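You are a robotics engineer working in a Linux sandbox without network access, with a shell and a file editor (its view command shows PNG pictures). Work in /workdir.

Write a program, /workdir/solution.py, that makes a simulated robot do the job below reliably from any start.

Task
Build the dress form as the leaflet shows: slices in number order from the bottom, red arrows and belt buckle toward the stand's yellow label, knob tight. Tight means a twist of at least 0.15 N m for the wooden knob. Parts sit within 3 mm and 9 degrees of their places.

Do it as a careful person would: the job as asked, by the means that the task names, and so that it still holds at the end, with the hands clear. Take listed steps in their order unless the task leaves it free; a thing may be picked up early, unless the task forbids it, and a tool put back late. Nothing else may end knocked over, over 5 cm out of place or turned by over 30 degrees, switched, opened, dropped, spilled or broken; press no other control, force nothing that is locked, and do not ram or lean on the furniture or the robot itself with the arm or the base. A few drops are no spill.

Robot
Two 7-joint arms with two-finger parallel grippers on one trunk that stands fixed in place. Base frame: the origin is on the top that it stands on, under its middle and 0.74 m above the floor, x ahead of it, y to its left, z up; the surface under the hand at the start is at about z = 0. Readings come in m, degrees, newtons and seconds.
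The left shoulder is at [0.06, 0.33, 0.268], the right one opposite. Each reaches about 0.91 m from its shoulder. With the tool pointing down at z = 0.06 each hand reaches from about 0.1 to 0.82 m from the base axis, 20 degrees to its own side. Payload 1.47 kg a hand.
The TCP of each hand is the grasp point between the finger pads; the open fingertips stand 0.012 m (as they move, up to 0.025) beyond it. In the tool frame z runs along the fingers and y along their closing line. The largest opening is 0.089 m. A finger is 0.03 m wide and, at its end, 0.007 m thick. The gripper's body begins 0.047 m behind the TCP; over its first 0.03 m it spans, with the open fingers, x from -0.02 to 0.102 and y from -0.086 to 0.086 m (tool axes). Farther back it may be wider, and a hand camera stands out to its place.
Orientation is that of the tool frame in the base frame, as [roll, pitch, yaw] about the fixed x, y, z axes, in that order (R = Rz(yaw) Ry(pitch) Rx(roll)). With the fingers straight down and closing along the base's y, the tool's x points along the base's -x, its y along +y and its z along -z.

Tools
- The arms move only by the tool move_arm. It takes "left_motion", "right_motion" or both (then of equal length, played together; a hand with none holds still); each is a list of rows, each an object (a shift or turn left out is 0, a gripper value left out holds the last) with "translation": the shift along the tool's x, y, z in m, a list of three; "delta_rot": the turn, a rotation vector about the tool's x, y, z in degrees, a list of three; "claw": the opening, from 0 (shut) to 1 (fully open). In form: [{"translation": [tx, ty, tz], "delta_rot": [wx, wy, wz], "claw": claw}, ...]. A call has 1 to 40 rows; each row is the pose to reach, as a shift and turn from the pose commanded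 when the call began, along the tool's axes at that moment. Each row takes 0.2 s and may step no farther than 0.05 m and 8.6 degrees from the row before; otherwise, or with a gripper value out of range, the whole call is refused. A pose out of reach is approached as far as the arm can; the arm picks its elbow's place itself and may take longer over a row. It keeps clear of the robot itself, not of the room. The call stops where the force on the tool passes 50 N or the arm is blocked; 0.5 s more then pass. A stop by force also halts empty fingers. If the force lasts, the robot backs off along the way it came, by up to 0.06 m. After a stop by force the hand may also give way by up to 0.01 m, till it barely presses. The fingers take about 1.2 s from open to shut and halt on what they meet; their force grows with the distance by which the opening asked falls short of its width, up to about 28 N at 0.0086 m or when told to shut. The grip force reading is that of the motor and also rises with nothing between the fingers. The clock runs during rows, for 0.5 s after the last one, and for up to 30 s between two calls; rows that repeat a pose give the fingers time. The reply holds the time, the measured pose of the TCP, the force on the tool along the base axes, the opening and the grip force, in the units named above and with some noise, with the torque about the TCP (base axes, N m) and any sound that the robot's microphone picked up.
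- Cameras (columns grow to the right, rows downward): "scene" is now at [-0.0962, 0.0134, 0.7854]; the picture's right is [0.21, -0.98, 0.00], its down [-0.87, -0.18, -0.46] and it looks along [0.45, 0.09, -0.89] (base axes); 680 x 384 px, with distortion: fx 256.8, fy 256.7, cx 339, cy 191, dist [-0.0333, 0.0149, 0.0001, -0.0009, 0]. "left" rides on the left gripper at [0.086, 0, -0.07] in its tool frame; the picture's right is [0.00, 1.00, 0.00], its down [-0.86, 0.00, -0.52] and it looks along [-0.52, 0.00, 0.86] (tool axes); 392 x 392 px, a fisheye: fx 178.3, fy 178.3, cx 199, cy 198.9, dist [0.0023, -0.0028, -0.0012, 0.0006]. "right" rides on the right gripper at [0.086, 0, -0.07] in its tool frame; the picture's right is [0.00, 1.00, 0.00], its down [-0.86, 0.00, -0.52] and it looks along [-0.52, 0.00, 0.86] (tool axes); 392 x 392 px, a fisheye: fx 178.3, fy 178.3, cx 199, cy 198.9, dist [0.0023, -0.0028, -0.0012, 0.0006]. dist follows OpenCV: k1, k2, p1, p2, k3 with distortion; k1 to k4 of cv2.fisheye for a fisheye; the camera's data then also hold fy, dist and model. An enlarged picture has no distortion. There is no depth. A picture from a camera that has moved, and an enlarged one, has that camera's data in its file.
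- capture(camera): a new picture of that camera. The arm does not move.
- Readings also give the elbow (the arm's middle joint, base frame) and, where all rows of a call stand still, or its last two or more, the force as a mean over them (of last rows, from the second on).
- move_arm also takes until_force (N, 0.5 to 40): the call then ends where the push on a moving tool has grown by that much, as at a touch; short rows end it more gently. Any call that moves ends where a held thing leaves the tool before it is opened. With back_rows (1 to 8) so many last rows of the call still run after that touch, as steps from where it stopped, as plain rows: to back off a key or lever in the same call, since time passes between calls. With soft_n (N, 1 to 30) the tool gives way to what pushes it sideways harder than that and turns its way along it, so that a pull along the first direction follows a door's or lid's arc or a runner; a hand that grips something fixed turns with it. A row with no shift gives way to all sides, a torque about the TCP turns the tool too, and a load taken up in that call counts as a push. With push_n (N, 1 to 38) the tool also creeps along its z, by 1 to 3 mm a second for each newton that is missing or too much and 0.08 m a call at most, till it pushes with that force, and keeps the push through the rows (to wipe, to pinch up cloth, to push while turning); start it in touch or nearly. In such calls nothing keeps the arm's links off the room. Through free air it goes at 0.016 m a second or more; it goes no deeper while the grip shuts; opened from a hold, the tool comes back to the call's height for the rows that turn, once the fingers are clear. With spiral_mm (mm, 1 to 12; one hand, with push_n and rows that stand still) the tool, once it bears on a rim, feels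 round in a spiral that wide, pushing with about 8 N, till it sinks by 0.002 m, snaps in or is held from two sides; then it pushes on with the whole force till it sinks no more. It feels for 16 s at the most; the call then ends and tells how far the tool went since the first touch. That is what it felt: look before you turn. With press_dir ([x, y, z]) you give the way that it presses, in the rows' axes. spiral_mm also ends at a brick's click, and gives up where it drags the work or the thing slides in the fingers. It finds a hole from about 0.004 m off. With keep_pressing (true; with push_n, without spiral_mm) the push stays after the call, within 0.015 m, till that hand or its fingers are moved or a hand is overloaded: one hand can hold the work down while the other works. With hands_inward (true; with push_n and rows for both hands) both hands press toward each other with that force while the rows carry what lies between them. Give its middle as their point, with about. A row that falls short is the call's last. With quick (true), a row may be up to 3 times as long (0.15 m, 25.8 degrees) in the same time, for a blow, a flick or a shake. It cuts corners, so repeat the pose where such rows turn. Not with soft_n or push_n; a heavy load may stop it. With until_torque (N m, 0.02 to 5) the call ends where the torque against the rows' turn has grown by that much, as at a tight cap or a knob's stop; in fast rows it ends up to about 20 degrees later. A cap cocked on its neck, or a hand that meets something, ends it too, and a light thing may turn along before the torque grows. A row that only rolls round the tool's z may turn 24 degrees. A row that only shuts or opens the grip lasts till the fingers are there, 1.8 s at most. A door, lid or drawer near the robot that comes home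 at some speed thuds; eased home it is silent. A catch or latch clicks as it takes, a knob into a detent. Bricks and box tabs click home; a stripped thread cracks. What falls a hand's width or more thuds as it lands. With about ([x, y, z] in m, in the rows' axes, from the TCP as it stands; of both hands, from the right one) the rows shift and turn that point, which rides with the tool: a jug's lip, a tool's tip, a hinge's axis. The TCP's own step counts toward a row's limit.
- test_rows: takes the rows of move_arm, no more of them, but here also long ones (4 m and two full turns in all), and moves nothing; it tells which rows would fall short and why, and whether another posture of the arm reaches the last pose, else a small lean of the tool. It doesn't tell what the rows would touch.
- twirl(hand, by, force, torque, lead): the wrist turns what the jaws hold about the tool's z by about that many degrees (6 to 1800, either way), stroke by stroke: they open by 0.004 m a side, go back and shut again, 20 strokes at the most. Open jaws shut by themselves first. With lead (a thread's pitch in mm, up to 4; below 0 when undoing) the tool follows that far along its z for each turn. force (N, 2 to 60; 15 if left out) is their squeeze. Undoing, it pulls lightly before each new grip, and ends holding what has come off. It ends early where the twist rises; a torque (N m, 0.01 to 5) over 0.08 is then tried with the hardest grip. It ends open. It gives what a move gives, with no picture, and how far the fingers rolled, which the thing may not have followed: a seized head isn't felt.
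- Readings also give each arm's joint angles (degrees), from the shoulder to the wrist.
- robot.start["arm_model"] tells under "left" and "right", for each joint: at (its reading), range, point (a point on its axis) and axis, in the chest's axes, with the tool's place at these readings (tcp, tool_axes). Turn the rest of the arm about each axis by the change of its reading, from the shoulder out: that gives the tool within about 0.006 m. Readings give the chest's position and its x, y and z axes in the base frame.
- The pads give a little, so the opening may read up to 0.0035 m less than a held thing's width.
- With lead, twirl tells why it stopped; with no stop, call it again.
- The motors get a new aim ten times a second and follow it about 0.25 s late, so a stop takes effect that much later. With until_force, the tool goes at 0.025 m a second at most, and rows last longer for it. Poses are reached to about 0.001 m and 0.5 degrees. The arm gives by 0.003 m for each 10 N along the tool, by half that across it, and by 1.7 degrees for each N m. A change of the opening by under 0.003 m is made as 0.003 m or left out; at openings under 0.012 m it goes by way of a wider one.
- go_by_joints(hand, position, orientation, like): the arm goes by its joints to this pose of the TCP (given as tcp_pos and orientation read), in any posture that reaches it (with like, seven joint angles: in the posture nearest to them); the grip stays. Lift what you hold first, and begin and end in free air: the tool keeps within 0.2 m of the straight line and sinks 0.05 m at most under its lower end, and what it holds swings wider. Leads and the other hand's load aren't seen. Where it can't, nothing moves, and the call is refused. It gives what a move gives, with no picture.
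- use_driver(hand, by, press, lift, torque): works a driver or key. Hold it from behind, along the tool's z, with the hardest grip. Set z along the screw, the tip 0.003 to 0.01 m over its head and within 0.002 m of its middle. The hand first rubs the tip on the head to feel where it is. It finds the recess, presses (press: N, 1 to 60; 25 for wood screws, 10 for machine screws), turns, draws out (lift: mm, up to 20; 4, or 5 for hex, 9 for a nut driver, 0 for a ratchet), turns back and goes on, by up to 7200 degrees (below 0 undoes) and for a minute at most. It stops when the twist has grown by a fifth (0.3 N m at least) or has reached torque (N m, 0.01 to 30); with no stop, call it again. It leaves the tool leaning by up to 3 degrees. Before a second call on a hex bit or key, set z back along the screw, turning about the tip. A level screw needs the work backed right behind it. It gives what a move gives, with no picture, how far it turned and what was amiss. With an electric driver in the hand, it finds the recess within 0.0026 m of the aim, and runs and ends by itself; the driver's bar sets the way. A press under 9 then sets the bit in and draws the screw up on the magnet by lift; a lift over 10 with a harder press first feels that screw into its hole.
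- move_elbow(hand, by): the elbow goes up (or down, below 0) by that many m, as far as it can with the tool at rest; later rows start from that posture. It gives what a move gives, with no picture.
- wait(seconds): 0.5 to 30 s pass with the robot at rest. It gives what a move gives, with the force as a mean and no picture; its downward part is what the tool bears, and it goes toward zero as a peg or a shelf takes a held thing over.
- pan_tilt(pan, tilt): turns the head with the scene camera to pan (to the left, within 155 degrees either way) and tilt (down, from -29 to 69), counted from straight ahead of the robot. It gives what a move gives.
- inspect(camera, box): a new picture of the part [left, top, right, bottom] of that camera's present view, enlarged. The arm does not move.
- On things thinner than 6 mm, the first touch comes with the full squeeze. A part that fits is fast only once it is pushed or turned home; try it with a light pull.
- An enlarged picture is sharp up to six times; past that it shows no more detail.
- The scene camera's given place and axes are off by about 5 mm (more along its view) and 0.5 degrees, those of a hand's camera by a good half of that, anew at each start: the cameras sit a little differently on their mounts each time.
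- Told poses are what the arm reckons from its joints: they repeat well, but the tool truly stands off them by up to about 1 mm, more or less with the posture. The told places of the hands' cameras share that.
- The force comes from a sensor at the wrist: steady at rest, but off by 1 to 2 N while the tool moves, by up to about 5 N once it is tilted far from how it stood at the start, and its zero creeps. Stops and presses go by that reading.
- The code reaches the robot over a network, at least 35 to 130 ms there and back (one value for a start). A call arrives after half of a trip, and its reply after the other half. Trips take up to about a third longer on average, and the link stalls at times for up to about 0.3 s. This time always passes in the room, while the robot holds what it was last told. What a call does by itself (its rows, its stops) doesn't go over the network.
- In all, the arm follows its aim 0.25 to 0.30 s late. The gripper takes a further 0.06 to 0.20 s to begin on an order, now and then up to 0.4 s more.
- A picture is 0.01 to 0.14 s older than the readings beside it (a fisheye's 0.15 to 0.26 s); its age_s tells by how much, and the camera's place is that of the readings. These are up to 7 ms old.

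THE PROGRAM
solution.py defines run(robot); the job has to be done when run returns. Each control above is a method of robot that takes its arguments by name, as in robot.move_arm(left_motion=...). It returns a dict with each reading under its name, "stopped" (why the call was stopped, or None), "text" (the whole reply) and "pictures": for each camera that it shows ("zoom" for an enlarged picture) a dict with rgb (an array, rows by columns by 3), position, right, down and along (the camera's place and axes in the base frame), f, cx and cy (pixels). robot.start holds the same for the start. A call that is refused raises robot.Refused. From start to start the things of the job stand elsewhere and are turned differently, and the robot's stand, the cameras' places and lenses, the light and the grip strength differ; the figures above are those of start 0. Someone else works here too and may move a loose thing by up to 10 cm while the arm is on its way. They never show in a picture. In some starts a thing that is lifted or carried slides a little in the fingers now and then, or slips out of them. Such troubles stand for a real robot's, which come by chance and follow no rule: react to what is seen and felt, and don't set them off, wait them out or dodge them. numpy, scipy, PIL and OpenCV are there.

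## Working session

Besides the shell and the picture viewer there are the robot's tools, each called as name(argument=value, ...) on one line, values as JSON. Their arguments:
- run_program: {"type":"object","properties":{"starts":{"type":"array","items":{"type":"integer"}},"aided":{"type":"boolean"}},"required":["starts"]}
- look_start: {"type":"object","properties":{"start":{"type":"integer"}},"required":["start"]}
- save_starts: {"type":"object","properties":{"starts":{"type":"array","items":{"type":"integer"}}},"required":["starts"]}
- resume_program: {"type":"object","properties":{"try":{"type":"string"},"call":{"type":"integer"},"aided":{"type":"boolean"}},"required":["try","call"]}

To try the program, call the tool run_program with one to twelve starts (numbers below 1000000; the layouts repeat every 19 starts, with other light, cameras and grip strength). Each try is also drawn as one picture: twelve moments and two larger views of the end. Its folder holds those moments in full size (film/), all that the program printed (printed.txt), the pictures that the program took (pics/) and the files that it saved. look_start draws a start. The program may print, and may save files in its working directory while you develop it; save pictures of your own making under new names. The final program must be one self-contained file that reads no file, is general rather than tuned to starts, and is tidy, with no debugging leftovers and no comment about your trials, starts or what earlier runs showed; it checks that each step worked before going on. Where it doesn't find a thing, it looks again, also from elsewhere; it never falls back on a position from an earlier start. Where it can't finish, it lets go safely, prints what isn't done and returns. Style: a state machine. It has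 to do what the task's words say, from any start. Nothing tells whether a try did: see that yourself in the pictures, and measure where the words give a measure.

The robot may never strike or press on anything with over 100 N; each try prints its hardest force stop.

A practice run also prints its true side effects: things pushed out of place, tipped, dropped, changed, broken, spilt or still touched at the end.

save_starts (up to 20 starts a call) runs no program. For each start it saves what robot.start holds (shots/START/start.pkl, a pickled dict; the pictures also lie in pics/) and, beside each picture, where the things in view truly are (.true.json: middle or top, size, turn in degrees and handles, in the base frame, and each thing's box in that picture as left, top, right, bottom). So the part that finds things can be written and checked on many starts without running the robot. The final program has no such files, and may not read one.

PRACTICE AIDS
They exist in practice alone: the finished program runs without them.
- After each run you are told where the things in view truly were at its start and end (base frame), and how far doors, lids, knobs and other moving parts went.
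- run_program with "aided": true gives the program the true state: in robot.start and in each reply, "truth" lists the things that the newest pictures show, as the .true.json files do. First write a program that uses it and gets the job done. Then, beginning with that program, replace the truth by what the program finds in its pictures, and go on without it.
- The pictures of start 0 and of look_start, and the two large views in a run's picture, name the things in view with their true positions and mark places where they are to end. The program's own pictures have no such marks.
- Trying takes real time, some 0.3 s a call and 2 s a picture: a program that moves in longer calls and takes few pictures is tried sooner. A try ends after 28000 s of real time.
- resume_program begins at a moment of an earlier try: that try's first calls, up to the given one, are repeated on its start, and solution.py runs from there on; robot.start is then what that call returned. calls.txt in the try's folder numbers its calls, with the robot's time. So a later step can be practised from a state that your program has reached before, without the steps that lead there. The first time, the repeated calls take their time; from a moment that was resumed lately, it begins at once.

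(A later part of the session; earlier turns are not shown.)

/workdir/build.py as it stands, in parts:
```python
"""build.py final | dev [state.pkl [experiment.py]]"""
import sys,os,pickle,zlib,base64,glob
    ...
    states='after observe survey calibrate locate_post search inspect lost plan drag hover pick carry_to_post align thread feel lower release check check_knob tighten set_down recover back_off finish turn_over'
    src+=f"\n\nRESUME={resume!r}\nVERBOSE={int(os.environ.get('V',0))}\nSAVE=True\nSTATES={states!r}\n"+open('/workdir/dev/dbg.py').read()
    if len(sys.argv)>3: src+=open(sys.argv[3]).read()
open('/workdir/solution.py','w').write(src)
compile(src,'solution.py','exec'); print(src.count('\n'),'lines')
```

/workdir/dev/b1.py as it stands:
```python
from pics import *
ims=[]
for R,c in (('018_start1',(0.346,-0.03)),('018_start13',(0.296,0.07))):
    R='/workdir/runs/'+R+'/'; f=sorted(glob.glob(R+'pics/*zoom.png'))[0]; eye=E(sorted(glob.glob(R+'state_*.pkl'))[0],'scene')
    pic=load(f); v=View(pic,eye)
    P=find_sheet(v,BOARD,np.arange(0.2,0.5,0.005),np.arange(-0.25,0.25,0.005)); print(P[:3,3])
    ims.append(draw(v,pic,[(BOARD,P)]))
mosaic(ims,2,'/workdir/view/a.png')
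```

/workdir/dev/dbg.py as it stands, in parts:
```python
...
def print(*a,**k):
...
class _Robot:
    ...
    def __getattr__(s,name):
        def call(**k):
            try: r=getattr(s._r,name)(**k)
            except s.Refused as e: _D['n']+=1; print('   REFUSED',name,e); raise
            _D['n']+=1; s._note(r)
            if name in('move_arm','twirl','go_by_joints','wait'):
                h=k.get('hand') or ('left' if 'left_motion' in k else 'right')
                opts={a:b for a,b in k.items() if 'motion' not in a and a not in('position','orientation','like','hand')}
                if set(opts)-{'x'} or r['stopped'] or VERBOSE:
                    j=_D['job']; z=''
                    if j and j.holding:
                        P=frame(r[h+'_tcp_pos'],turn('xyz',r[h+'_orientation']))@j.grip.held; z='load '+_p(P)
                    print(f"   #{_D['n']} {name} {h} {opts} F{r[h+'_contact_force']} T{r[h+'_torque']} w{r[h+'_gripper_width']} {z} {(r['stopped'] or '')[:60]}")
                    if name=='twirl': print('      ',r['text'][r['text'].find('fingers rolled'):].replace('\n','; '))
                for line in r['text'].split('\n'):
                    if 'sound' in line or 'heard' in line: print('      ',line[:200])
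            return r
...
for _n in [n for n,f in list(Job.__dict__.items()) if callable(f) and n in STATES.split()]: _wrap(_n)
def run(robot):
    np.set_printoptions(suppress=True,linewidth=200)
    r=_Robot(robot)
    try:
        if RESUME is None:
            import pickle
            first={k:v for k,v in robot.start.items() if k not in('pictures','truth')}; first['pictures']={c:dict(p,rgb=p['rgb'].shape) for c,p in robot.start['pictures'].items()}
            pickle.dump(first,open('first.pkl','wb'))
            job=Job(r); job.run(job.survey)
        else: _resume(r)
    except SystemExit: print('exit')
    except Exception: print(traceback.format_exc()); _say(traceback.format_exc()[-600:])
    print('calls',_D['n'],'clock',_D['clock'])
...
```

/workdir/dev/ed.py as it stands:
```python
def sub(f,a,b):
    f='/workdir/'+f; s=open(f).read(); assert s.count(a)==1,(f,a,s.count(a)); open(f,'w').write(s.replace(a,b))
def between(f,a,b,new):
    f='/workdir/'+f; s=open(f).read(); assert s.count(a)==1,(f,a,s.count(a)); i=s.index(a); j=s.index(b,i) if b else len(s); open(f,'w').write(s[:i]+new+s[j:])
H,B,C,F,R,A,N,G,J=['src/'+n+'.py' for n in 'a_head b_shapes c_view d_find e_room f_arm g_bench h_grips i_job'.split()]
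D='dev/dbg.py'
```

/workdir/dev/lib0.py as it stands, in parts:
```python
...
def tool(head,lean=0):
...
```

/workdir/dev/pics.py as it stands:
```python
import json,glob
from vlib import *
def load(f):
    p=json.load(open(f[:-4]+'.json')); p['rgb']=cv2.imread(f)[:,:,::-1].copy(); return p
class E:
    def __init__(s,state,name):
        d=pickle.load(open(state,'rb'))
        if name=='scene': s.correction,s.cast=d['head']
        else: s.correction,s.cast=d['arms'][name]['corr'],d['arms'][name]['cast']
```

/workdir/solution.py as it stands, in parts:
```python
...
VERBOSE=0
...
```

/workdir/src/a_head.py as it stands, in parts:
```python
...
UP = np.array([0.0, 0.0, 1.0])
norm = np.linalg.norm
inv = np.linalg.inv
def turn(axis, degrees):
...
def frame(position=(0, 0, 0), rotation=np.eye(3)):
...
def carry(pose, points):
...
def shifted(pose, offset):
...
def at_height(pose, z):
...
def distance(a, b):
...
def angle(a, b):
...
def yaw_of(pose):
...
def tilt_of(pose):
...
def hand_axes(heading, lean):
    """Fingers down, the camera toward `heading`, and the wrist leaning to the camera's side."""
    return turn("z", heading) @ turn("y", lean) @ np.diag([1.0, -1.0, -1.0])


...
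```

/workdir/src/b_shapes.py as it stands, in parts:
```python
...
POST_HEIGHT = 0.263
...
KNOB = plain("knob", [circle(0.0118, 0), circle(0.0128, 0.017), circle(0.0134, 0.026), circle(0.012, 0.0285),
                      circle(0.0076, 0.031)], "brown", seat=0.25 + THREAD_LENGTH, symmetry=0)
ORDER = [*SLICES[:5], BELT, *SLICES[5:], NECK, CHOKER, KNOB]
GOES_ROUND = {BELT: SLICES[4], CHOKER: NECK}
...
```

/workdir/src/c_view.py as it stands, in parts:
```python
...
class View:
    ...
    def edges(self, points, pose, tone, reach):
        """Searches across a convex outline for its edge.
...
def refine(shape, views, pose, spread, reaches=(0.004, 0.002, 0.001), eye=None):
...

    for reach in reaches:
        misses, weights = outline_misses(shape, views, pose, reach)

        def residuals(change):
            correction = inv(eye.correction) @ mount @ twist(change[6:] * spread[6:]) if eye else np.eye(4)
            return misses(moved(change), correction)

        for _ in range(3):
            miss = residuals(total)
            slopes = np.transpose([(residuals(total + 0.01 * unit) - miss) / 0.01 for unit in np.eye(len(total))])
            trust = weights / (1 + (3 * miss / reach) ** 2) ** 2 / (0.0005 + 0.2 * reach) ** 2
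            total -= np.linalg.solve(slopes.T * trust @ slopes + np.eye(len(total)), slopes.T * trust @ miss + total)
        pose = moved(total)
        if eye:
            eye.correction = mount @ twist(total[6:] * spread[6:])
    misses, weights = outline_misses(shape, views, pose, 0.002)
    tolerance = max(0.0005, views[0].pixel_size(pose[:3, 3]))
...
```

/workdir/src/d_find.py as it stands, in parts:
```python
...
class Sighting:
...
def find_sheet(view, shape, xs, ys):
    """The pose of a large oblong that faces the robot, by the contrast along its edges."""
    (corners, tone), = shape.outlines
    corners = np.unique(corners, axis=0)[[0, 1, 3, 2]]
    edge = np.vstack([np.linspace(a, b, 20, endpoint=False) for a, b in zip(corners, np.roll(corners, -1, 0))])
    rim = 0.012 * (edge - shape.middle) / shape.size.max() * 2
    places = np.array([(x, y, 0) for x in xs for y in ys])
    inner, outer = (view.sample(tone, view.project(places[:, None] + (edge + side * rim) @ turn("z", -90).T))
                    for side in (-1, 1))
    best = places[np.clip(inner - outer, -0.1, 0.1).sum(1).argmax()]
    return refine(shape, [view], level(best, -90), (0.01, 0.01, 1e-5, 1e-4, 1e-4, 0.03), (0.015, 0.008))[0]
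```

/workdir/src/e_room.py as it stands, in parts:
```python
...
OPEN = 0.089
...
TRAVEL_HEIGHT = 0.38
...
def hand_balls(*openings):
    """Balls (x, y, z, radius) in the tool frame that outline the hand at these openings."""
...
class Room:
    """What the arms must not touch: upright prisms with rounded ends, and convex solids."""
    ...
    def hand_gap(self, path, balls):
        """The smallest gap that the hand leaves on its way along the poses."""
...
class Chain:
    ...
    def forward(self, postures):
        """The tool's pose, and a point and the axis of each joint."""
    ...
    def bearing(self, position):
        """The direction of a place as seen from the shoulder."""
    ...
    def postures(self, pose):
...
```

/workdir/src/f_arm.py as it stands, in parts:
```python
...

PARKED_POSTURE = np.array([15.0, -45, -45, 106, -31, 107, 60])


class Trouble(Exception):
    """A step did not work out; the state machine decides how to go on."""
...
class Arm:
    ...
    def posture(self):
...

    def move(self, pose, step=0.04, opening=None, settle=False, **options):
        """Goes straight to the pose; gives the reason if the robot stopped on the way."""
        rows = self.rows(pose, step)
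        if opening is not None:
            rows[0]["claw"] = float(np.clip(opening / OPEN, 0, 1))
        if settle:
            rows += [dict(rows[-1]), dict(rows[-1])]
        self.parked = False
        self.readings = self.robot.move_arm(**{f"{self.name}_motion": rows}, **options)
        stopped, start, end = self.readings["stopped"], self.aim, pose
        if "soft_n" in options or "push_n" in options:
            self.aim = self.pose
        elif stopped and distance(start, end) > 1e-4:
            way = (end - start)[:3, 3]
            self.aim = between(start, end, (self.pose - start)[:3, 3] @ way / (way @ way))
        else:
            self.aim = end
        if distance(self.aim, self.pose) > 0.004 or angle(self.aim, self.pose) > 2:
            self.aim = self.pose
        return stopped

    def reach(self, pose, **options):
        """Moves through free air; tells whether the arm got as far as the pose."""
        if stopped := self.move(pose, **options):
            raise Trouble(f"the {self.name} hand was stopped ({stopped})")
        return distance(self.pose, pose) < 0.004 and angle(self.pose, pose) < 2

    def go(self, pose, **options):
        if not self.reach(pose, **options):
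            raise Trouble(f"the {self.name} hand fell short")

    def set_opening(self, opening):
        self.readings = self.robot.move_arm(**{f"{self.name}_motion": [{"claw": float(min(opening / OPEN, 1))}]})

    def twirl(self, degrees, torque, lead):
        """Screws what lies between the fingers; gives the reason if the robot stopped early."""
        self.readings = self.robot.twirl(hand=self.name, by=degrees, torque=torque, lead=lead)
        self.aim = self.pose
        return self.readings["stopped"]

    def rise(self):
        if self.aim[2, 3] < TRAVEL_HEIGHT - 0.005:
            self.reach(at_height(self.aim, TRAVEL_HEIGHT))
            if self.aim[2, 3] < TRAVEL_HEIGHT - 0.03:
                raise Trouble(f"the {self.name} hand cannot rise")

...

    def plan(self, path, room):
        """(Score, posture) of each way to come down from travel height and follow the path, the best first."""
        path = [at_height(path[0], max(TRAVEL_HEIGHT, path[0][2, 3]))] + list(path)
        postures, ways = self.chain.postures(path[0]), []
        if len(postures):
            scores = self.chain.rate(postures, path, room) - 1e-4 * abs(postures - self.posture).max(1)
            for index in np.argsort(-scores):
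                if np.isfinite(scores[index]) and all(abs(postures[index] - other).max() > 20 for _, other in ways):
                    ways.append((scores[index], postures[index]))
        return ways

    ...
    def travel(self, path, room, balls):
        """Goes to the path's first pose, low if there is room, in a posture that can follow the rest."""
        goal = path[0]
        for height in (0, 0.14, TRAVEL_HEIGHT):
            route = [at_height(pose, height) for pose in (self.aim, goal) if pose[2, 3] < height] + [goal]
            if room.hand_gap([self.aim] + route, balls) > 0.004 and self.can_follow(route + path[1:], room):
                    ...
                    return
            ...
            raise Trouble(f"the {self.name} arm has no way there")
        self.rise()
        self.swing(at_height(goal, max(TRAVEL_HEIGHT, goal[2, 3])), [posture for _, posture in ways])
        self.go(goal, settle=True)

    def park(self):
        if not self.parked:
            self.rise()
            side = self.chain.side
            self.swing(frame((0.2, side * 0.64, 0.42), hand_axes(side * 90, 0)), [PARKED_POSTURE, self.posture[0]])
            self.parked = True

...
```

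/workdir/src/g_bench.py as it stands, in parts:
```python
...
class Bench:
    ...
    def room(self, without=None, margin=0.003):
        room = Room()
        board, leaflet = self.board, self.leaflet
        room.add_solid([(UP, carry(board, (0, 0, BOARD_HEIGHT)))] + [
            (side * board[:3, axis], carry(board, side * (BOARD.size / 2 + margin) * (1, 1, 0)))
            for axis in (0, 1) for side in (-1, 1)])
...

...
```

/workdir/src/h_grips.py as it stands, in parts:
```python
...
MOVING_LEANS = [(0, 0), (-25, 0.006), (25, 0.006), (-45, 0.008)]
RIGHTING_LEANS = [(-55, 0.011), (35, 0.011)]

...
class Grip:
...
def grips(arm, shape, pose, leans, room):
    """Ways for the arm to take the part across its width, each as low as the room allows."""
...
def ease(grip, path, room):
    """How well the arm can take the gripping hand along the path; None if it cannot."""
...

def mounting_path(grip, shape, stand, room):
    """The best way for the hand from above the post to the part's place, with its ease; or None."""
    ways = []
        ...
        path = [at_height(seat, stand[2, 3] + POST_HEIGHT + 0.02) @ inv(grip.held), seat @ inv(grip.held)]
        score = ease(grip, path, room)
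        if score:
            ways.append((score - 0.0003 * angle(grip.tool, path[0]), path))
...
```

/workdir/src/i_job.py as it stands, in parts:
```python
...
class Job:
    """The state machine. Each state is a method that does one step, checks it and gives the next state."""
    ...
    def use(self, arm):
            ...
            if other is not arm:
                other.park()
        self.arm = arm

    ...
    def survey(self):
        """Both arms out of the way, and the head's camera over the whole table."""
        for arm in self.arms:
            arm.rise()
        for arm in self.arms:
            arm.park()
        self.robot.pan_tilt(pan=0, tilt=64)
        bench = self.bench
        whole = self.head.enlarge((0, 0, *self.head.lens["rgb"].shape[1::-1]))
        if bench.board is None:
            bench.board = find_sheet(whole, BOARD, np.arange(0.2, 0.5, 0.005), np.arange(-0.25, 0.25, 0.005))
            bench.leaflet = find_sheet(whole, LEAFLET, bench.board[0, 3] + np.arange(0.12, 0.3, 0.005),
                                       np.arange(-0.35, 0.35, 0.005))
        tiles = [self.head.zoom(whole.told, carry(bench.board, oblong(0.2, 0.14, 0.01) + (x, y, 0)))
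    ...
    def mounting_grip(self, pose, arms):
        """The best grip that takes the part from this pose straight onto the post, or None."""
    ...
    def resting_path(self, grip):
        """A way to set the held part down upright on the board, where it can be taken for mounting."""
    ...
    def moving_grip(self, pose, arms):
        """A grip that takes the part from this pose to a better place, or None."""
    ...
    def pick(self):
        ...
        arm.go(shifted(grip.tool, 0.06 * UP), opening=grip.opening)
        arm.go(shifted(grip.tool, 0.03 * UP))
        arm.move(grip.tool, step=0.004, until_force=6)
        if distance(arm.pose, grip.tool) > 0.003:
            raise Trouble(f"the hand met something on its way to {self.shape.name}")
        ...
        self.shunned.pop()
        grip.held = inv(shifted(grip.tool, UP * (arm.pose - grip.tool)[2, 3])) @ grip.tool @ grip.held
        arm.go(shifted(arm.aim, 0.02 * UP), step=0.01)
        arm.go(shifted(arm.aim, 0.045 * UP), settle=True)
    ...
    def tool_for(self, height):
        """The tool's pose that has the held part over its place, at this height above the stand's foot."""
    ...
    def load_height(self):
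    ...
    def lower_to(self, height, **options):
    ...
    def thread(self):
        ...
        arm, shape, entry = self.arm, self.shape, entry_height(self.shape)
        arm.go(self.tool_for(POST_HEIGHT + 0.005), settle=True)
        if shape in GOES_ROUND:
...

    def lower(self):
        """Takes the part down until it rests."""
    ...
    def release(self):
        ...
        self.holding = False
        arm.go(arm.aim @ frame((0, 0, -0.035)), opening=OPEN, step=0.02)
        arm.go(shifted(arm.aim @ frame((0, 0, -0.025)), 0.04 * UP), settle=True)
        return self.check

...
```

View /workdir/view/a.png

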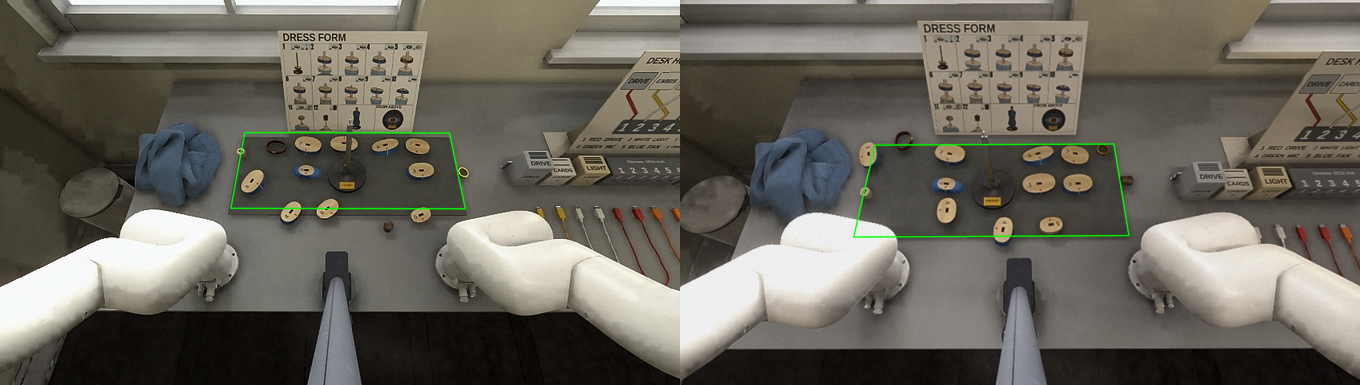

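```bash
cd /workdir; python - <<'E'
import sys; sys.path.insert(0,'dev')
from ed import *
sub(F,"np.clip(inner - outer, -0.1, 0.1)","np.clip(inner - outer, -0.03, 0.03)")
sub(A,"PARKED_POSTURE = np.array([15.0, -45, -45, 106, -31, 107, 60])\n","PARKED_POSTURE = np.array([15.0, -45, -45, 106, -31, 107, 60])\nREADY_POSTURE = np.array([15.0, -15, 0, 100, 0, 95, 0])\n")
between(A,'    def move(self','    def set_opening','''    def move(self, pose, step=0.04, opening=None, settle=False, **options):
        """Goes straight to the pose; gives the reason if the robot stopped on the way."""
        rows = self.rows(pose, step)
        if opening is not None:
            rows[0]["claw"] = float(np.clip(opening / OPEN, 0, 1))
        if settle:
            rows += [dict(rows[-1]), dict(rows[-1])]
        self.parked = False
        self.readings = self.robot.move_arm(**{f"{self.name}_motion": rows}, **options)
        stopped, start, way = self.readings["stopped"], self.aim, (pose - self.aim)[:3, 3]
        if stopped and norm(way) > 1e-4:
            self.aim = between(start, pose, (self.pose - start)[:3, 3] @ way / (way @ way))
        else:
            self.aim = pose
        self.catch_up(0 if "soft_n" in options or "push_n" in options else 0.0012 if settle else 0.003)
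        return stopped

    def catch_up(self, play):
        """Sets `aim` right by the readings, if they differ from it by more than the arm's play."""
        if angle(self.aim, self.pose) > 1:
            self.aim = self.pose
        elif distance(self.aim, self.pose) > play:
            self.aim = frame(self.pose[:3, 3], self.aim[:3, :3])

    def reach(self, pose, **options):
        """Moves through free air, and makes up for a small miss; tells whether the arm got to the pose."""
        for _ in range(3):
            if stopped := self.move(pose, **options):
                raise Trouble(f"the {self.name} hand was stopped ({stopped})")
            if not 0 < distance(self.aim, pose) < 0.015:
                break
        return distance(self.pose, pose) < 0.004 and angle(self.pose, pose) < 2

    def go(self, pose, **options):
        if not self.reach(pose, **options):
            raise Trouble(f"the {self.name} hand fell short")

''')
between(A,'    def rise(self','    def plan(self','''    def rise(self, room):
        """Goes up to travel height; where that is out of reach, with the hand more upright and nearer."""
        for share in (0, 0.4, 1):
            if self.aim[2, 3] > TRAVEL_HEIGHT - 0.01:
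                return
            upright = frame(self.aim[:3, 3], turn("z", yaw_of(self.aim @ FLIPPED)) @ FLIPPED[:3, :3])
            nearer = -0.04 * turn("z", self.chain.bearing(self.aim[:3, 3]))[:, 0]
            pose = at_height(between(self.aim, shifted(upright, nearer), share), TRAVEL_HEIGHT)
            if not share or room.hand_gap([self.aim, pose], hand_balls(self.opening)) > 0:
                self.reach(pose)
        if self.aim[2, 3] < TRAVEL_HEIGHT - 0.03:
            raise Trouble(f"the {self.name} hand cannot rise")

    def by_joints(self, pose, posture):
        """Goes by the joints from one high pose to another; tells whether the robot found a way."""
        euler = Rotation.from_matrix(pose[:3, :3]).as_euler("xyz", degrees=True)
        try:
            self.readings = self.robot.go_by_joints(hand=self.name, position=pose[:3, 3].tolist(),
                                                    orientation=euler.tolist(), like=posture.tolist())
        except self.robot.Refused:
            return False
        self.parked, self.aim = False, pose
        self.catch_up(0.003)
        if self.readings["stopped"]:
            raise Trouble(f"the {self.name} arm was held up ({self.readings['stopped']})")
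        return True

    def swing(self, pose, postures):
        """Goes by the joints to the pose in one of the postures, if need be by way of an easy posture."""
        for roll in (None, self.posture[0, 6], postures[0][6]):
            if roll is not None:
                easy = np.append(READY_POSTURE[:6], np.clip(roll, -150, 150))
                self.by_joints(self.chain.forward(easy[None])[0][0], easy)
            if any(self.by_joints(pose, posture) for posture in postures[:2]):
                return
        raise Trouble(f"the {self.name} arm found no way")

''')
sub(A,"        self.rise()\n        self.swing(at_height","        self.rise(room)\n        self.swing(at_height")
sub(A,"    def park(self):\n        if not self.parked:\n            self.rise()","    def park(self, room):\n        if not self.parked:\n            self.rise(room)")
sub(A,"[PARKED_POSTURE, self.posture[0]])","[PARKED_POSTURE])")
sub(H,"norm = np.linalg.norm","FLIPPED = np.diag([1.0, -1.0, -1.0, 1.0])\nnorm = np.linalg.norm")
sub(H,"@ np.diag([1.0, -1.0, -1.0])","@ FLIPPED[:3, :3]")
sub(A,'''turn("z", yaw_of(self.aim @ FLIPPED)) @ FLIPPED[:3, :3])''','''hand_axes(yaw_of(self.aim @ FLIPPED), 0))''')
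sub(N,"        room = Room()\n        board, leaflet","        room = Room()\n        if self.stand is None:\n            return room\n        board, leaflet")
sub(J,"                other.park()","                other.park(self.bench.room(margin=0))")
sub(J,'''        for arm in self.arms:
            arm.rise()
        for arm in self.arms:
            arm.park()
        self.robot.pan_tilt(pan=0, tilt=64)
        bench = self.bench
''','''        bench = self.bench
        for arm in self.arms:
            arm.rise(bench.room(margin=0))
        self.use(None)
        self.robot.pan_tilt(pan=0, tilt=64)
''')
sub(J,"                arm.park()\n        missing","                arm.park(self.bench.room(margin=0))\n        missing")
sub(G,'''        score = ease(grip, path, room)
        if score:''','''        leaving = retreat(path[1])
        score = ease(grip, path + leaving + [at_height(leaving[-1], TRAVEL_HEIGHT - 0.03)], room)
        if score:''')
sub(G,'''def mounting_path(''','''def retreat(tool):
    """The way on which the opened hand leaves a mounted part, and comes to look at it."""
    return [tool @ frame((0, 0, -0.035)), shifted(tool @ frame((0, 0, -0.05)), 0.045 * UP)]


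def mounting_path(''')
sub(J,'''        arm.go(arm.aim @ frame((0, 0, -0.035)), opening=OPEN, step=0.02)
        arm.go(shifted(arm.aim @ frame((0, 0, -0.025)), 0.04 * UP), settle=True)
''','''        clear, above = retreat(arm.aim)
        arm.reach(clear, opening=OPEN, step=0.02)
        arm.reach(above, settle=True)
''')
between(J,'        arm.go(self.tool_for(POST_HEIGHT + 0.005), settle=True)','    def lower(self)','''        ring = shape in GOES_ROUND
        for height in (POST_HEIGHT + 0.012, entry + 0.012 if ring else POST_HEIGHT + 0.004):
            arm.go(self.tool_for(height), step=0.02, settle=True)
            arm.catch_up(0)
        arm.go(self.tool_for((entry if ring else POST_HEIGHT) + 0.003), settle=True)
        at_rest = arm.wrench
        for tried in range(7):
            if self.lower_to(entry - 0.005, step=0.001 if ring else 0.002, until_force=4):
                self.lower_to(self.load_height() - (0.002 if ring else 0.006), step=0.001, soft_n=1.5)
            force, torque = arm.wrench - at_rest
            if self.load_height() < entry - 0.004:
                return self.lower
            if force[2] > 2.5:
                arm.move(shifted(arm.aim, (0.005 if ring else 0.008) * UP + self.way_in(force, torque, tried)))
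                arm.catch_up(0)
        self.stands.pop(arm)
        raise Trouble(f"{shape.name} does not go on")

    def way_in(self, force, torque, tried):
        """The step sideways for a part that has caught: as it is pushed, toward the touch, or along its slot."""
        if norm(force[:2]) > 2:
            return 0.001 * force * (1, 1, 0) / norm(force[:2])
        if self.shape in GOES_ROUND or self.shape is KNOB:
            lever = (self.arm.pose @ self.grip.held - self.arm.pose)[:3, 3]
            toward_touch = np.cross(UP, torque - np.cross(lever, force))
            return 0.001 * toward_touch / (norm(toward_touch) + 1e-6)
        return 0.0012 * (tried + 1) * (-1) ** tried * self.seat[:3, 0]

''')
sub(J,"        for _ in range(3):\n            if stopped := arm.twirl","        for _ in range(6):\n            if stopped := arm.twirl")
sub(J,'''        arm.go(shifted(grip.tool, 0.03 * UP))
        arm.move(grip.tool, step=0.004, until_force=6)
        if distance(arm.pose, grip.tool) > 0.003:''','''        arm.go(shifted(grip.tool, 0.03 * UP), settle=True)
        arm.move(grip.tool, step=0.004, until_force=6)
        if (arm.pose - grip.tool)[2, 3] > 0.003:''')
sub(J,"        grip.held = inv(shifted(grip.tool, UP * (arm.pose - grip.tool)[2, 3])) @ grip.tool @ grip.held\n","        grip.held = frame((inv(arm.pose) @ grip.tool)[:3, 3] * (1, 0, 1)) @ grip.held\n")
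sub(D,"def run(robot):\n    np.set","if QUICK:\n    def _quick(self): print('QUICK end, is built'); return None\n    Job.tighten=_quick\ndef run(robot):\n    np.set")
sub('build.py',"SAVE=True\\n","SAVE=True\\nQUICK={int(os.environ.get('Q',0))}\\n")
sub(D,"if set(opts)-{'x'} or r['stopped'] or VERBOSE:","if opts or r['stopped'] or VERBOSE:")
E
cd dev; python b1.py; cd ..; cat > dev/off.py <<'E'
"""Offline: the whole program with a fake robot, restored from a saved state."""
import os,pickle,glob
os.environ['PARTS']='abcdefghi'
from vlib import *
class Fake:
    Refused=RuntimeError
    def __init__(s,start): s.start=start
def restore(path):
    first=pickle.load(open(os.path.dirname(path)+'/first.pkl','rb')); d=pickle.load(open(path,'rb'))
    for c in first['pictures'].values(): c['rgb']=np.full(c['rgb'],128,np.uint8)
    job=Job(Fake(first)); by={s.name:s for s in ORDER}; arms={a.name:a for a in job.arms}
    job.bench.parts={by[n]:Sighting(by[n],*v) for n,v in d['parts'].items()}; job.bench.mounted=[by[n] for n in d['mounted']]
    job.bench.board,job.bench.leaflet,job.bench.stand=d['bench']; job.stands={arms[n]:p for n,p in d['stands'].items()}; job.head.correction,job.head.cast=d['head']
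    for n,v in d['arms'].items():
        a=arms[n]; a.aim,a.calibrated,a.parked,a.mount,a.eye.correction,a.eye.cast=[v[k] for k in('aim','calibrated','parked','mount','corr','cast')]
    job.arm=arms.get(d['arm']); job.grip=d['grip'] and Grip(job.arm,*d['grip'])
    return job
E
cat > dev/p1.py <<'E'
from off import *
import time,sys
job=restore('/workdir/runs/018_start13/state_15.pkl')
for a in job.arms: print(a.chain.forward(READY_POSTURE[None])[0][0].round(2)[:3])
for k,shape in enumerate(ORDER):
    t=time.time(); p=job.bench.parts[shape].pose
    g=job.mounting_grip(p,job.arms); kind='mount'
    if not g: g=job.moving_grip(p,job.arms); kind='move'
    print(shape.name,kind,g and (g.arm.name,round(180-tilt_of(g.tool)),round(yaw_of(g.tool@FLIPPED))),round(time.time()-t,1))
    job.bench.mounted.append(shape); del job.bench.parts[shape]
E
cd dev; python p1.py
```

```text
[ 3.66176143e-01 -2.94778960e-02  3.64928744e-08]
[2.96750081e-01 6.81855545e-02 5.22074281e-09]
[[ 0.97 -0.26  0.    0.43]
 [-0.26 -0.97 -0.    0.23]
 [ 0.   -0.   -1.    0.42]]
[[ 0.97  0.26 -0.    0.43]
 [ 0.26 -0.97 -0.   -0.23]
 [-0.    0.   -1.    0.42]]
slice 1 mount ('right', 35, -82) 0.2
slice 2 mount ('left', 38, 76) 0.2
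slice 3 mount ('right', 35, 95) 0.2
slice 4 move ('left', 0, 169) 0.5
slice 5 mount ('right', 38, 97) 0.2
belt mount ('left', 38, 180) 0.2
slice 6 mount ('left', 38, 0) 0.2
slice 7 mount ('right', 38, -104) 0.2
slice 8 mount ('left', 41, 16) 0.1
slice 9 mount ('right', 28, -72) 0.1
slice 10 mount ('right', 0, 82) 0.1
neck mount ('left', 28, -12) 0.2
choker mount ('right', 0, -115) 1.2
knob move None 0.7
```

```bash
cd /workdir; python - <<'E'
import sys; sys.path.insert(0,'dev')
from ed import *
sub(F,'''    best = places[np.clip(inner - outer, -0.03, 0.03).sum(1).argmax()]''','''    near = edge[:, 1] < corners[:, 1].max()
    best = places[np.clip(inner - outer, -0.05, 0.05)[:, near].sum(1).argmax()]''')
sub(F,"by the contrast along its edges.","by the contrast along its near and side edges.")
E
cd dev; python b1.py; cat > p2.py <<'E'
from off import *
job=restore('/workdir/runs/018_start13/state_15.pkl')
for shape in ORDER[:-1]: job.bench.mounted.append(shape); del job.bench.parts[shape]
p=job.bench.parts[KNOB].pose; print(p.round(3),tilt_of(p),job.bench.parts[KNOB].place)
room=job.bench.room(without=KNOB,margin=0.001)
for arm in job.arms:
  for lean in [(-70,0.011),(-55,0.011),(-45,0.011),(-30,0.011),(0,0),(20,0.011),(35,0.011),(45,0.011)]:
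    for g in grips(arm,KNOB,p,[lean],room):
        up=frame()@inv(g.held)
        print(arm.name,lean,round(yaw_of(g.tool@FLIPPED)),'ease',ease(g,g.approach,room),'upright lean',round(180-tilt_of(up)),'cam z',round(carry(up,(0.086,0,-0.07))[2],3),'rest',job.resting_path(g) is not None, 'floor gap',round(Room().hand_gap([shifted(up,(0.3,0,0.002))],g.balls),4))
E
python p2.py
```

```text
[ 3.42384302e-01 -3.07885092e-02  1.52740919e-08]
[ 2.91497615e-01  6.84148316e-02 -5.30566324e-09]
[[ 0.994  0.005 -0.111  0.313]
 [-0.111  0.153 -0.982 -0.283]
 [ 0.012  0.988  0.153  0.011]
 [ 0.     0.     0.     1.   ]] 81.2024703737945 [ 0.31145913 -0.29856051  0.01377342]
left (-55, 0.011) -96 ease 0.6012352279627157 upright lean 145 cam z -0.015 rest False floor gap -0.2649
left (-45, 0.011) -96 ease 0.6265361724710137 upright lean 135 cam z 0.009 rest False floor gap -0.2321
left (-45, 0.011) 84 ease None upright lean 45 cam z 0.022 rest True floor gap 0.0068
left (-30, 0.011) -96 ease 0.6095162559300209 upright lean 120 cam z 0.045 rest False floor gap -0.1728
left (-30, 0.011) 84 ease None upright lean 60 cam z -0.014 rest False floor gap -0.0296
left (0, 0) -96 ease None upright lean 90 cam z 0.101 rest False floor gap -0.0465
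left (0, 0) 84 ease None upright lean 90 cam z -0.071 rest False floor gap -0.0975
left (20, 0.011) -96 ease None upright lean 70 cam z 0.126 rest False floor gap -0.0033
left (20, 0.011) 84 ease 0.5879436566839908 upright lean 110 cam z -0.095 rest False floor gap -0.1284
left (35, 0.011) 84 ease 0.6014365473172482 upright lean 125 cam z -0.108 rest False floor gap -0.1938
right (-55, 0.011) -96 ease 0.6112876648404134 upright lean 145 cam z -0.015 rest False floor gap -0.2649
right (-45, 0.011) -96 ease 0.6549893816148863 upright lean 135 cam z 0.009 rest False floor gap -0.2321
right (-45, 0.011) 84 ease 0.6021698677524963 upright lean 45 cam z 0.022 rest True floor gap 0.0068
right (-30, 0.011) -96 ease 0.6673565715970728 upright lean 120 cam z 0.045 rest False floor gap -0.1728
right (-30, 0.011) 84 ease 0.4553088515223148 upright lean 60 cam z -0.014 rest False floor gap -0.0296
right (0, 0) -96 ease 0.544353788942183 upright lean 90 cam z 0.101 rest False floor gap -0.0465
right (0, 0) 84 ease 0.561912212335338 upright lean 90 cam z -0.071 rest False floor gap -0.0975
right (20, 0.011) -96 ease 0.44942445013579646 upright lean 70 cam z 0.126 rest False floor gap -0.0033
right (20, 0.011) 84 ease 0.6942419228235802 upright lean 110 cam z -0.095 rest False floor gap -0.1284
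right (35, 0.011) 84 ease 0.7198333394516135 upright lean 125 cam z -0.108 rest False floor gap -0.1938
```

```bash
cd /workdir; python - <<'E'
import sys; sys.path.insert(0,'dev')
from ed import *
sub(G,"RIGHTING_LEANS = [(-55, 0.011), (35, 0.011)]","RIGHTING_LEANS = [(-55, 0.011), (-45, 0.011), (35, 0.011), (26, 0.011)]")
E
cd dev; python p1.py | tail -1; cd ..; Q=1 python build.py dev
```

```text
knob move ('right', 36, 84) 1.1
1697 lines
```

run_program(starts=[13,11,6,15,3,9], aided=true)

```text
start 13: the program ran to its end; ended at 1185 s after 722 calls; force stops 2, the hardest at 50 N; side effects: none; picture: runs/019_start13/film.png
truly, at the start (base frame, m): dress form stand middle [0.286, 0.07, 0.138], turned -90.0 degrees; hem slice middle [0.298, -0.055, 0.015], turned -81.0 degrees; thigh slice middle [0.393, 0.195, 0.015], turned -104.0 degrees; hip slice middle [0.299, -0.16, 0.015], turned -85.0 degrees; high hip slice middle [0.166, 0.038, 0.015], turned 169.0 degrees; waist slice middle [0.179, -0.082, 0.015], turned 99.0 degrees; rib slice middle [0.219, 0.187, 0.015], turned -180.0 degrees; low bust slice middle [0.387, -0.159, 0.015], turned -104.0 degrees; high bust slice middle [0.39, 0.427, 0.014], turned -161.0 degrees; chest slice middle [0.389, -0.055, 0.015], turned -72.0 degrees; shoulder slice middle [0.296, 0.195, 0.015], turned -97.0 degrees; miniature belt middle [0.445, 0.337, 0.011], turned 4.0 degrees; neck block middle [0.272, 0.41, 0.016], turned 169.0 degrees; miniature choker middle [0.411, -0.243, 0.011], turned -138.0 degrees; wooden knob middle [0.31, -0.298, 0.014], turned -4.0 degrees; dress form leaflet middle [0.566, 0.039, 0.133], turned -90.0 degrees
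truly, at the end (base frame, m): dress form stand middle [0.286, 0.07, 0.138], turned -90.0 degrees; hem slice middle [0.288, 0.07, 0.065], turned -92.0 degrees; thigh slice middle [0.289, 0.069, 0.083], turned -91.0 degrees; hip slice middle [0.289, 0.069, 0.101], turned -90.0 degrees; high hip slice middle [0.288, 0.07, 0.119], turned -90.0 degrees; waist slice middle [0.286, 0.07, 0.137], turned -92.0 degrees; rib slice middle [0.285, 0.07, 0.154], turned -92.0 degrees; low bust slice middle [0.282, 0.07, 0.172], turned -91.0 degrees; high bust slice middle [0.282, 0.07, 0.19], turned -92.0 degrees; chest slice middle [0.284, 0.07, 0.208], turned -91.0 degrees; shoulder slice middle [0.286, 0.07, 0.226], turned -92.0 degrees; miniature belt middle [0.286, 0.069, 0.134], turned -92.0 degrees; neck block middle [0.286, 0.07, 0.245], turned 89.0 degrees; miniature choker middle [0.287, 0.07, 0.24], turned -144.0 degrees; wooden knob middle [0.31, -0.298, 0.014], turned -4.0 degrees; wiring chart middle [0.4, -0.81, 0.172], turned -90.0 degrees
[740s #460] TROUBLE the hand met something on its way to slice 10
[903s #566] TROUBLE the hand met something on its way to knob
[932s #583] TROUBLE the hand met something on its way to knob
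[959s #598] TROUBLE the hand met something on its way to knob
[985s #612] TROUBLE the right hand was stopped (stopped in row 3 (right hand): the force on the tool passed its limit at 50 N (the readings are from after the stop); the commanded po
[1012s #627] TROUBLE the hand met something on its way to knob
[1038s #641] TROUBLE the right hand was stopped (stopped in row 3 (right hand): the force on the tool passed its limit at 50 N (the readings are from after the stop); the commanded po
[1066s #656] TROUBLE the hand met something on its way to knob
[1092s #671] TROUBLE the hand met something on its way to knob
[1120s #686] TROUBLE the hand met something on its way to knob
[1147s #701] TROUBLE the hand met something on its way to knob
[1174s #716] TROUBLE the hand met something on its way to knob
[1185s #722] Not done: knob, tightening the knob; the hand met something on its way to knob.
[1185s #722] calls 722 clock 1184.9

start 11: the program ran to its end; ended at 1005 s after 701 calls; force stops 0; side effects: none; picture: runs/019_start11/film.png
truly, at the start (base frame, m): dress form stand middle [0.286, -0.03, 0.138], turned -90.0 degrees; hem slice middle [0.298, -0.155, 0.015], turned -81.0 degrees; thigh slice middle [0.393, 0.095, 0.015], turned -104.0 degrees; hip slice middle [0.299, -0.26, 0.015], turned -85.0 degrees; high hip slice middle [0.228, 0.219, 0.015], turned -78.0 degrees; waist slice middle [0.266, -0.373, 0.015], turned 21.0 degrees; rib slice middle [0.17, 0.067, 0.015], turned -125.0 degrees; low bust slice middle [0.387, -0.259, 0.015], turned -104.0 degrees; high bust slice middle [0.308, 0.237, 0.015], turned -91.0 degrees; chest slice middle [0.389, -0.155, 0.015], turned -72.0 degrees; shoulder slice middle [0.296, 0.095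, 0.015], turned -97.0 degrees; miniature belt middle [0.401, 0.21, 0.012], turned -89.0 degrees; neck block middle [0.435, 0.314, 0.016], turned 158.0 degrees; miniature choker middle [0.037, -0.226, 0.005], turned 155.0 degrees; wooden knob middle [0.115, -0.151, 0.016], turned -5.0 degrees; dress form leaflet middle [0.565, 0.007, 0.133], turned -87.0 degrees
truly, at the end (base frame, m): dress form stand middle [0.286, -0.03, 0.138], turned -90.0 degrees; hem slice middle [0.288, -0.03, 0.065], turned -89.0 degrees; thigh slice middle [0.288, -0.03, 0.083], turned -89.0 degrees; hip slice middle [0.289, -0.029, 0.101], turned -90.0 degrees; high hip slice middle [0.288, -0.03, 0.119], turned -90.0 degrees; waist slice middle [0.286, -0.03, 0.137], turned -90.0 degrees; rib slice middle [0.286, -0.029, 0.154], turned -90.0 degrees; low bust slice middle [0.282, -0.03, 0.172], turned -90.0 degrees; high bust slice middle [0.282, -0.03, 0.19], turned -90.0 degrees; chest slice middle [0.284, -0.03, 0.208], turned -89.0 degrees; shoulder slice middle [0.286, -0.03, 0.226], turned -89.0 degrees; miniature belt middle [0.285, -0.029, 0.134], turned -90.0 degrees; neck block middle [0.286, -0.03, 0.245], turned 90.0 degrees; miniature choker middle [0.208, 0.279, 0.011], turned -12.0 degrees; wooden knob middle [0.115, -0.151, 0.016], turned -5.0 degrees; yellow wide plug middle [0.161, -0.655, 0.006], turned -90.0 degrees
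[417s #250] TROUBLE the right hand was stopped (stopped in row 4 (right hand): the held thing left the tool; the commanded pose is now the measured one)
[538s #331] TROUBLE the fingers did not close on slice 8 as they should
[777s #490] TROUBLE the right hand was stopped (stopped in row 3 (right hand): the held thing left the tool; the commanded pose is now the measured one)
[992s #684] TROUBLE the right hand was stopped (stopped in row 4 (right hand): the held thing left the tool; the commanded pose is now the measured one)
[1003s #701] Not done: choker, knob, tightening the knob; the right hand was stopped (stopped in row 4 (right hand): the held thing left the tool; the commanded pose is now the measur
[1003s #701] calls 701 clock 1003.4

start 6: the program ran to its end; ended at 806 s after 506 calls; force stops 0; side effects: none; picture: runs/019_start6/film.png
truly, at the start (base frame, m): dress form stand middle [0.286, 0.07, 0.138], turned -90.0 degrees; hem slice middle [0.298, -0.055, 0.015], turned -81.0 degrees; thigh slice middle [0.393, 0.194, 0.015], turned -104.0 degrees; hip slice middle [0.299, -0.16, 0.015], turned -85.0 degrees; high hip slice middle [0.182, 0.276, 0.015], turned -72.0 degrees; waist slice middle [0.099, -0.091, 0.009], turned 114.0 degrees; rib slice middle [0.162, 0.18, 0.015], turned 94.0 degrees; low bust slice middle [0.384, -0.186, 0.015], turned 1.0 degrees; high bust slice middle [0.292, 0.3, 0.015], turned -85.0 degrees; chest slice middle [0.389, -0.056, 0.015], turned -72.0 degrees; shoulder slice middle [0.296, 0.195, 0.015], turned -97.0 degrees; miniature belt middle [0.158, 0.09, 0.012], turned 102.0 degrees; neck block middle [0.361, 0.407, 0.016], turned -37.0 degrees; miniature choker middle [0.157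, -0.004, 0.011], turned -45.0 degrees; wooden knob middle [0.29, -0.269, 0.022], turned -92.0 degrees; dress form leaflet middle [0.568, 0.055, 0.133], turned -89.0 degrees
truly, at the end (base frame, m): dress form stand middle [0.286, 0.07, 0.138], turned -90.0 degrees; hem slice middle [0.288, 0.07, 0.065], turned -91.0 degrees; thigh slice middle [0.289, 0.07, 0.083], turned -92.0 degrees; hip slice middle [0.289, 0.07, 0.101], turned -92.0 degrees; high hip slice middle [0.288, 0.07, 0.119], turned -92.0 degrees; waist slice middle [0.286, 0.07, 0.137], turned -90.0 degrees; rib slice middle [0.285, 0.07, 0.154], turned -90.0 degrees; low bust slice middle [0.282, 0.07, 0.172], turned -91.0 degrees; high bust slice middle [0.282, 0.07, 0.19], turned -91.0 degrees; chest slice middle [0.284, 0.07, 0.208], turned -90.0 degrees; shoulder slice middle [0.286, 0.07, 0.226], turned -91.0 degrees; miniature belt middle [0.286, 0.071, 0.134], turned -92.0 degrees; neck block middle [0.286, 0.07, 0.245], turned -91.0 degrees; miniature choker middle [0.287, 0.07, 0.24], turned -53.0 degrees; wooden knob middle [0.286, 0.07, 0.277], turned -138.0 degrees; dress form board middle [0.296, 0.07, 0.003], turned -90.0 degrees
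[20s #19] TROUBLE slice 8 is not where it was
[620s #380] TROUBLE the hand met something on its way to slice 10
[806s #506] QUICK end, is built
[806s #506] calls 506 clock 805.8

start 15: the program ran to its end; ended at 792 s after 483 calls; force stops 0; side effects: none; picture: runs/019_start15/film.png
truly, at the start (base frame, m): dress form stand middle [0.336, -0.08, 0.138], turned -90.0 degrees; hem slice middle [0.348, -0.205, 0.015], turned -81.0 degrees; thigh slice middle [0.443, 0.045, 0.015], turned -104.0 degrees; hip slice middle [0.349, -0.31, 0.015], turned -85.0 degrees; high hip slice middle [0.219, 0.101, 0.015], turned 141.0 degrees; waist slice middle [0.403, -0.457, 0.009], turned -44.0 degrees; rib slice middle [0.215, -0.016, 0.015], turned 84.0 degrees; low bust slice middle [0.517, -0.339, 0.012], turned 174.0 degrees; high bust slice middle [0.342, 0.15, 0.015], turned -85.0 degrees; chest slice middle [0.439, -0.205, 0.015], turned -72.0 degrees; shoulder slice middle [0.346, 0.045, 0.015], turned -97.0 degrees; miniature belt middle [0.49, 0.235, 0.011], turned -16.0 degrees; neck block middle [0.341, 0.223, 0.016], turned -150.0 degrees; miniature choker middle [0.158, -0.273, 0.005], turned 150.0 degrees; wooden knob middle [0.279, -0.366, 0.022], turned 113.0 degrees; dress form board middle [0.346, -0.08, 0.003], turned -90.0 degrees
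truly, at the end (base frame, m): dress form stand middle [0.336, -0.08, 0.138], turned -90.0 degrees; hem slice middle [0.338, -0.08, 0.065], turned -90.0 degrees; thigh slice middle [0.338, -0.08, 0.083], turned -89.0 degrees; hip slice middle [0.339, -0.08, 0.101], turned -91.0 degrees; high hip slice middle [0.338, -0.08, 0.119], turned -90.0 degrees; waist slice middle [0.336, -0.079, 0.137], turned -90.0 degrees; rib slice middle [0.335, -0.079, 0.154], turned -90.0 degrees; low bust slice middle [0.332, -0.08, 0.172], turned -91.0 degrees; high bust slice middle [0.332, -0.079, 0.19], turned -91.0 degrees; chest slice middle [0.334, -0.08, 0.208], turned -90.0 degrees; shoulder slice middle [0.336, -0.08, 0.226], turned -90.0 degrees; miniature belt middle [0.335, -0.079, 0.134], turned -91.0 degrees; neck block middle [0.336, -0.079, 0.245], turned -90.0 degrees; miniature choker middle [0.335, -0.078, 0.24], turned -169.0 degrees; wooden knob middle [0.336, -0.08, 0.277], turned 113.0 degrees; dress form board middle [0.346, -0.08, 0.003], turned -90.0 degrees
[792s #483] QUICK end, is built
[792s #483] calls 483 clock 792.2

start 3: the program ran to its end; ended at 367 s after 241 calls; force stops 0; side effects: none; picture: runs/019_start3/film.png
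truly, at the start (base frame, m): dress form stand middle [0.336, -0.08, 0.138], turned -90.0 degrees; hem slice middle [0.348, -0.205, 0.015], turned -81.0 degrees; thigh slice middle [0.443, 0.045, 0.015], turned -104.0 degrees; hip slice middle [0.333, -0.331, 0.015], turned 100.0 degrees; high hip slice middle [0.211, 0.173, 0.015], turned 120.0 degrees; waist slice middle [0.132, -0.219, 0.009], turned -15.0 degrees; rib slice middle [0.216, 0.029, 0.015], turned -30.0 degrees; low bust slice middle [0.437, -0.309, 0.015], turned -104.0 degrees; high bust slice middle [0.342, 0.15, 0.015], turned -85.0 degrees; chest slice middle [0.439, -0.205, 0.015], turned -72.0 degrees; shoulder slice middle [0.346, 0.045, 0.015], turned -97.0 degrees; miniature belt middle [0.489, 0.193, 0.011], turned -82.0 degrees; neck block middle [0.411, 0.227, 0.016], turned -66.0 degrees; miniature choker middle [0.355, -0.414, 0.011], turned -102.0 degrees; wooden knob middle [0.225, -0.253, 0.022], turned 6.0 degrees; dress form board middle [0.346, -0.08, 0.003], turned -90.0 degrees
truly, at the end (base frame, m): dress form stand middle [0.336, -0.08, 0.138], turned -90.0 degrees; hem slice middle [0.338, -0.08, 0.065], turned -89.0 degrees; thigh slice middle [0.339, -0.08, 0.083], turned -89.0 degrees; hip slice middle [0.338, -0.08, 0.101], turned -90.0 degrees; high hip slice middle [0.338, -0.08, 0.119], turned -89.0 degrees; waist slice middle [0.132, -0.219, 0.009], turned -15.0 degrees; rib slice middle [0.215, 0.029, 0.015], turned -30.0 degrees; low bust slice middle [0.437, -0.309, 0.015], turned -104.0 degrees; high bust slice middle [0.342, 0.15, 0.015], turned -85.0 degrees; chest slice middle [0.439, -0.206, 0.015], turned -72.0 degrees; shoulder slice middle [0.346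, 0.045, 0.015], turned -97.0 degrees; miniature belt middle [0.489, 0.193, 0.011], turned -82.0 degrees; neck block middle [0.411, 0.227, 0.016], turned -66.0 degrees; miniature choker middle [0.355, -0.414, 0.011], turned -102.0 degrees; wooden knob middle [0.225, -0.253, 0.022], turned 6.0 degrees; yellow small plug middle [0.209, -0.645, 0.006], turned -90.0 degrees
[269s #157] TROUBLE there is no room to take slice 5
[275s #163] TROUBLE there is no room to take slice 5
[284s #171] TROUBLE there is no room to take slice 5
[293s #179] TROUBLE there is no room to take slice 5
[303s #187] TROUBLE there is no room to take slice 5
[312s #195] TROUBLE there is no room to take slice 5
[321s #203] TROUBLE there is no room to take slice 5
[330s #211] TROUBLE there is no room to take slice 5
[340s #219] TROUBLE there is no room to take slice 5
[349s #227] TROUBLE there is no room to take slice 5
[358s #235] TROUBLE there is no room to take slice 5
[367s #241] Not done: slice 5, belt, slice 6, slice 7, slice 8, slice 9, slice 10, neck, choker, knob, tightening the knob; there is no room to take slice 5.
[367s #241] calls 241 clock 367.3

start 9: the program ran to its end; ended at 849 s after 529 calls; force stops 0; side effects: none; picture: runs/019_start9/film.png
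truly, at the start (base frame, m): dress form stand middle [0.336, -0.08, 0.138], turned -90.0 degrees; hem slice middle [0.348, -0.205, 0.015], turned -81.0 degrees; thigh slice middle [0.437, 0.077, 0.015], turned 95.0 degrees; hip slice middle [0.349, -0.31, 0.015], turned -85.0 degrees; high hip slice middle [0.231, 0.033, 0.015], turned 173.0 degrees; waist slice middle [0.209, -0.167, 0.015], turned 4.0 degrees; rib slice middle [0.232, -0.064, 0.015], turned -89.0 degrees; low bust slice middle [0.437, -0.309, 0.015], turned -104.0 degrees; high bust slice middle [0.342, 0.15, 0.015], turned -85.0 degrees; chest slice middle [0.439, -0.205, 0.015], turned -72.0 degrees; shoulder slice middle [0.346, 0.045, 0.015], turned -97.0 degrees; miniature belt middle [0.295, 0.253, 0.012], turned 86.0 degrees; neck block middle [0.494, 0.221, 0.014], turned 109.0 degrees; miniature choker middle [0.295, -0.418, 0.011], turned -101.0 degrees; wooden knob middle [0.128, -0.228, 0.016], turned 175.0 degrees; dress form board middle [0.346, -0.08, 0.003], turned -90.0 degrees
truly, at the end (base frame, m): dress form stand middle [0.336, -0.08, 0.138], turned -90.0 degrees; hem slice middle [0.339, -0.081, 0.065], turned -89.0 degrees; thigh slice middle [0.339, -0.08, 0.083], turned -89.0 degrees; hip slice middle [0.339, -0.08, 0.101], turned -90.0 degrees; high hip slice middle [0.338, -0.08, 0.119], turned -89.0 degrees; waist slice middle [0.337, -0.08, 0.137], turned -90.0 degrees; rib slice middle [0.336, -0.08, 0.154], turned -90.0 degrees; low bust slice middle [0.333, -0.08, 0.172], turned -90.0 degrees; high bust slice middle [0.333, -0.08, 0.19], turned -90.0 degrees; chest slice middle [0.334, -0.081, 0.208], turned -90.0 degrees; shoulder slice middle [0.337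, -0.08, 0.226], turned -90.0 degrees; miniature belt middle [0.335, -0.08, 0.134], turned -90.0 degrees; neck block middle [0.336, -0.08, 0.245], turned -90.0 degrees; miniature choker middle [0.337, -0.08, 0.24], turned -103.0 degrees; wooden knob middle [0.336, -0.08, 0.277], turned -141.0 degrees; dress form board middle [0.346, -0.08, 0.003], turned -90.0 degrees
[164s #92] REFUSED go_by_joints it found no way there; nothing moved
[164s #93] REFUSED go_by_joints it found no way there; nothing moved
[242s #143] TROUBLE the right hand was stopped (stopped in row 3 (right hand): the arm was blocked; the commanded pose is now the measured one)
[379s #226] REFUSED go_by_joints it found no way there; nothing moved
[379s #227] REFUSED go_by_joints it found no way there; nothing moved
[680s #419] TROUBLE the left hand was stopped (stopped in row 9 (left hand): the held thing left the tool; the commanded pose is now the measured one)
[848s #529] QUICK end, is built
[848s #529] calls 529 clock 848.4
```

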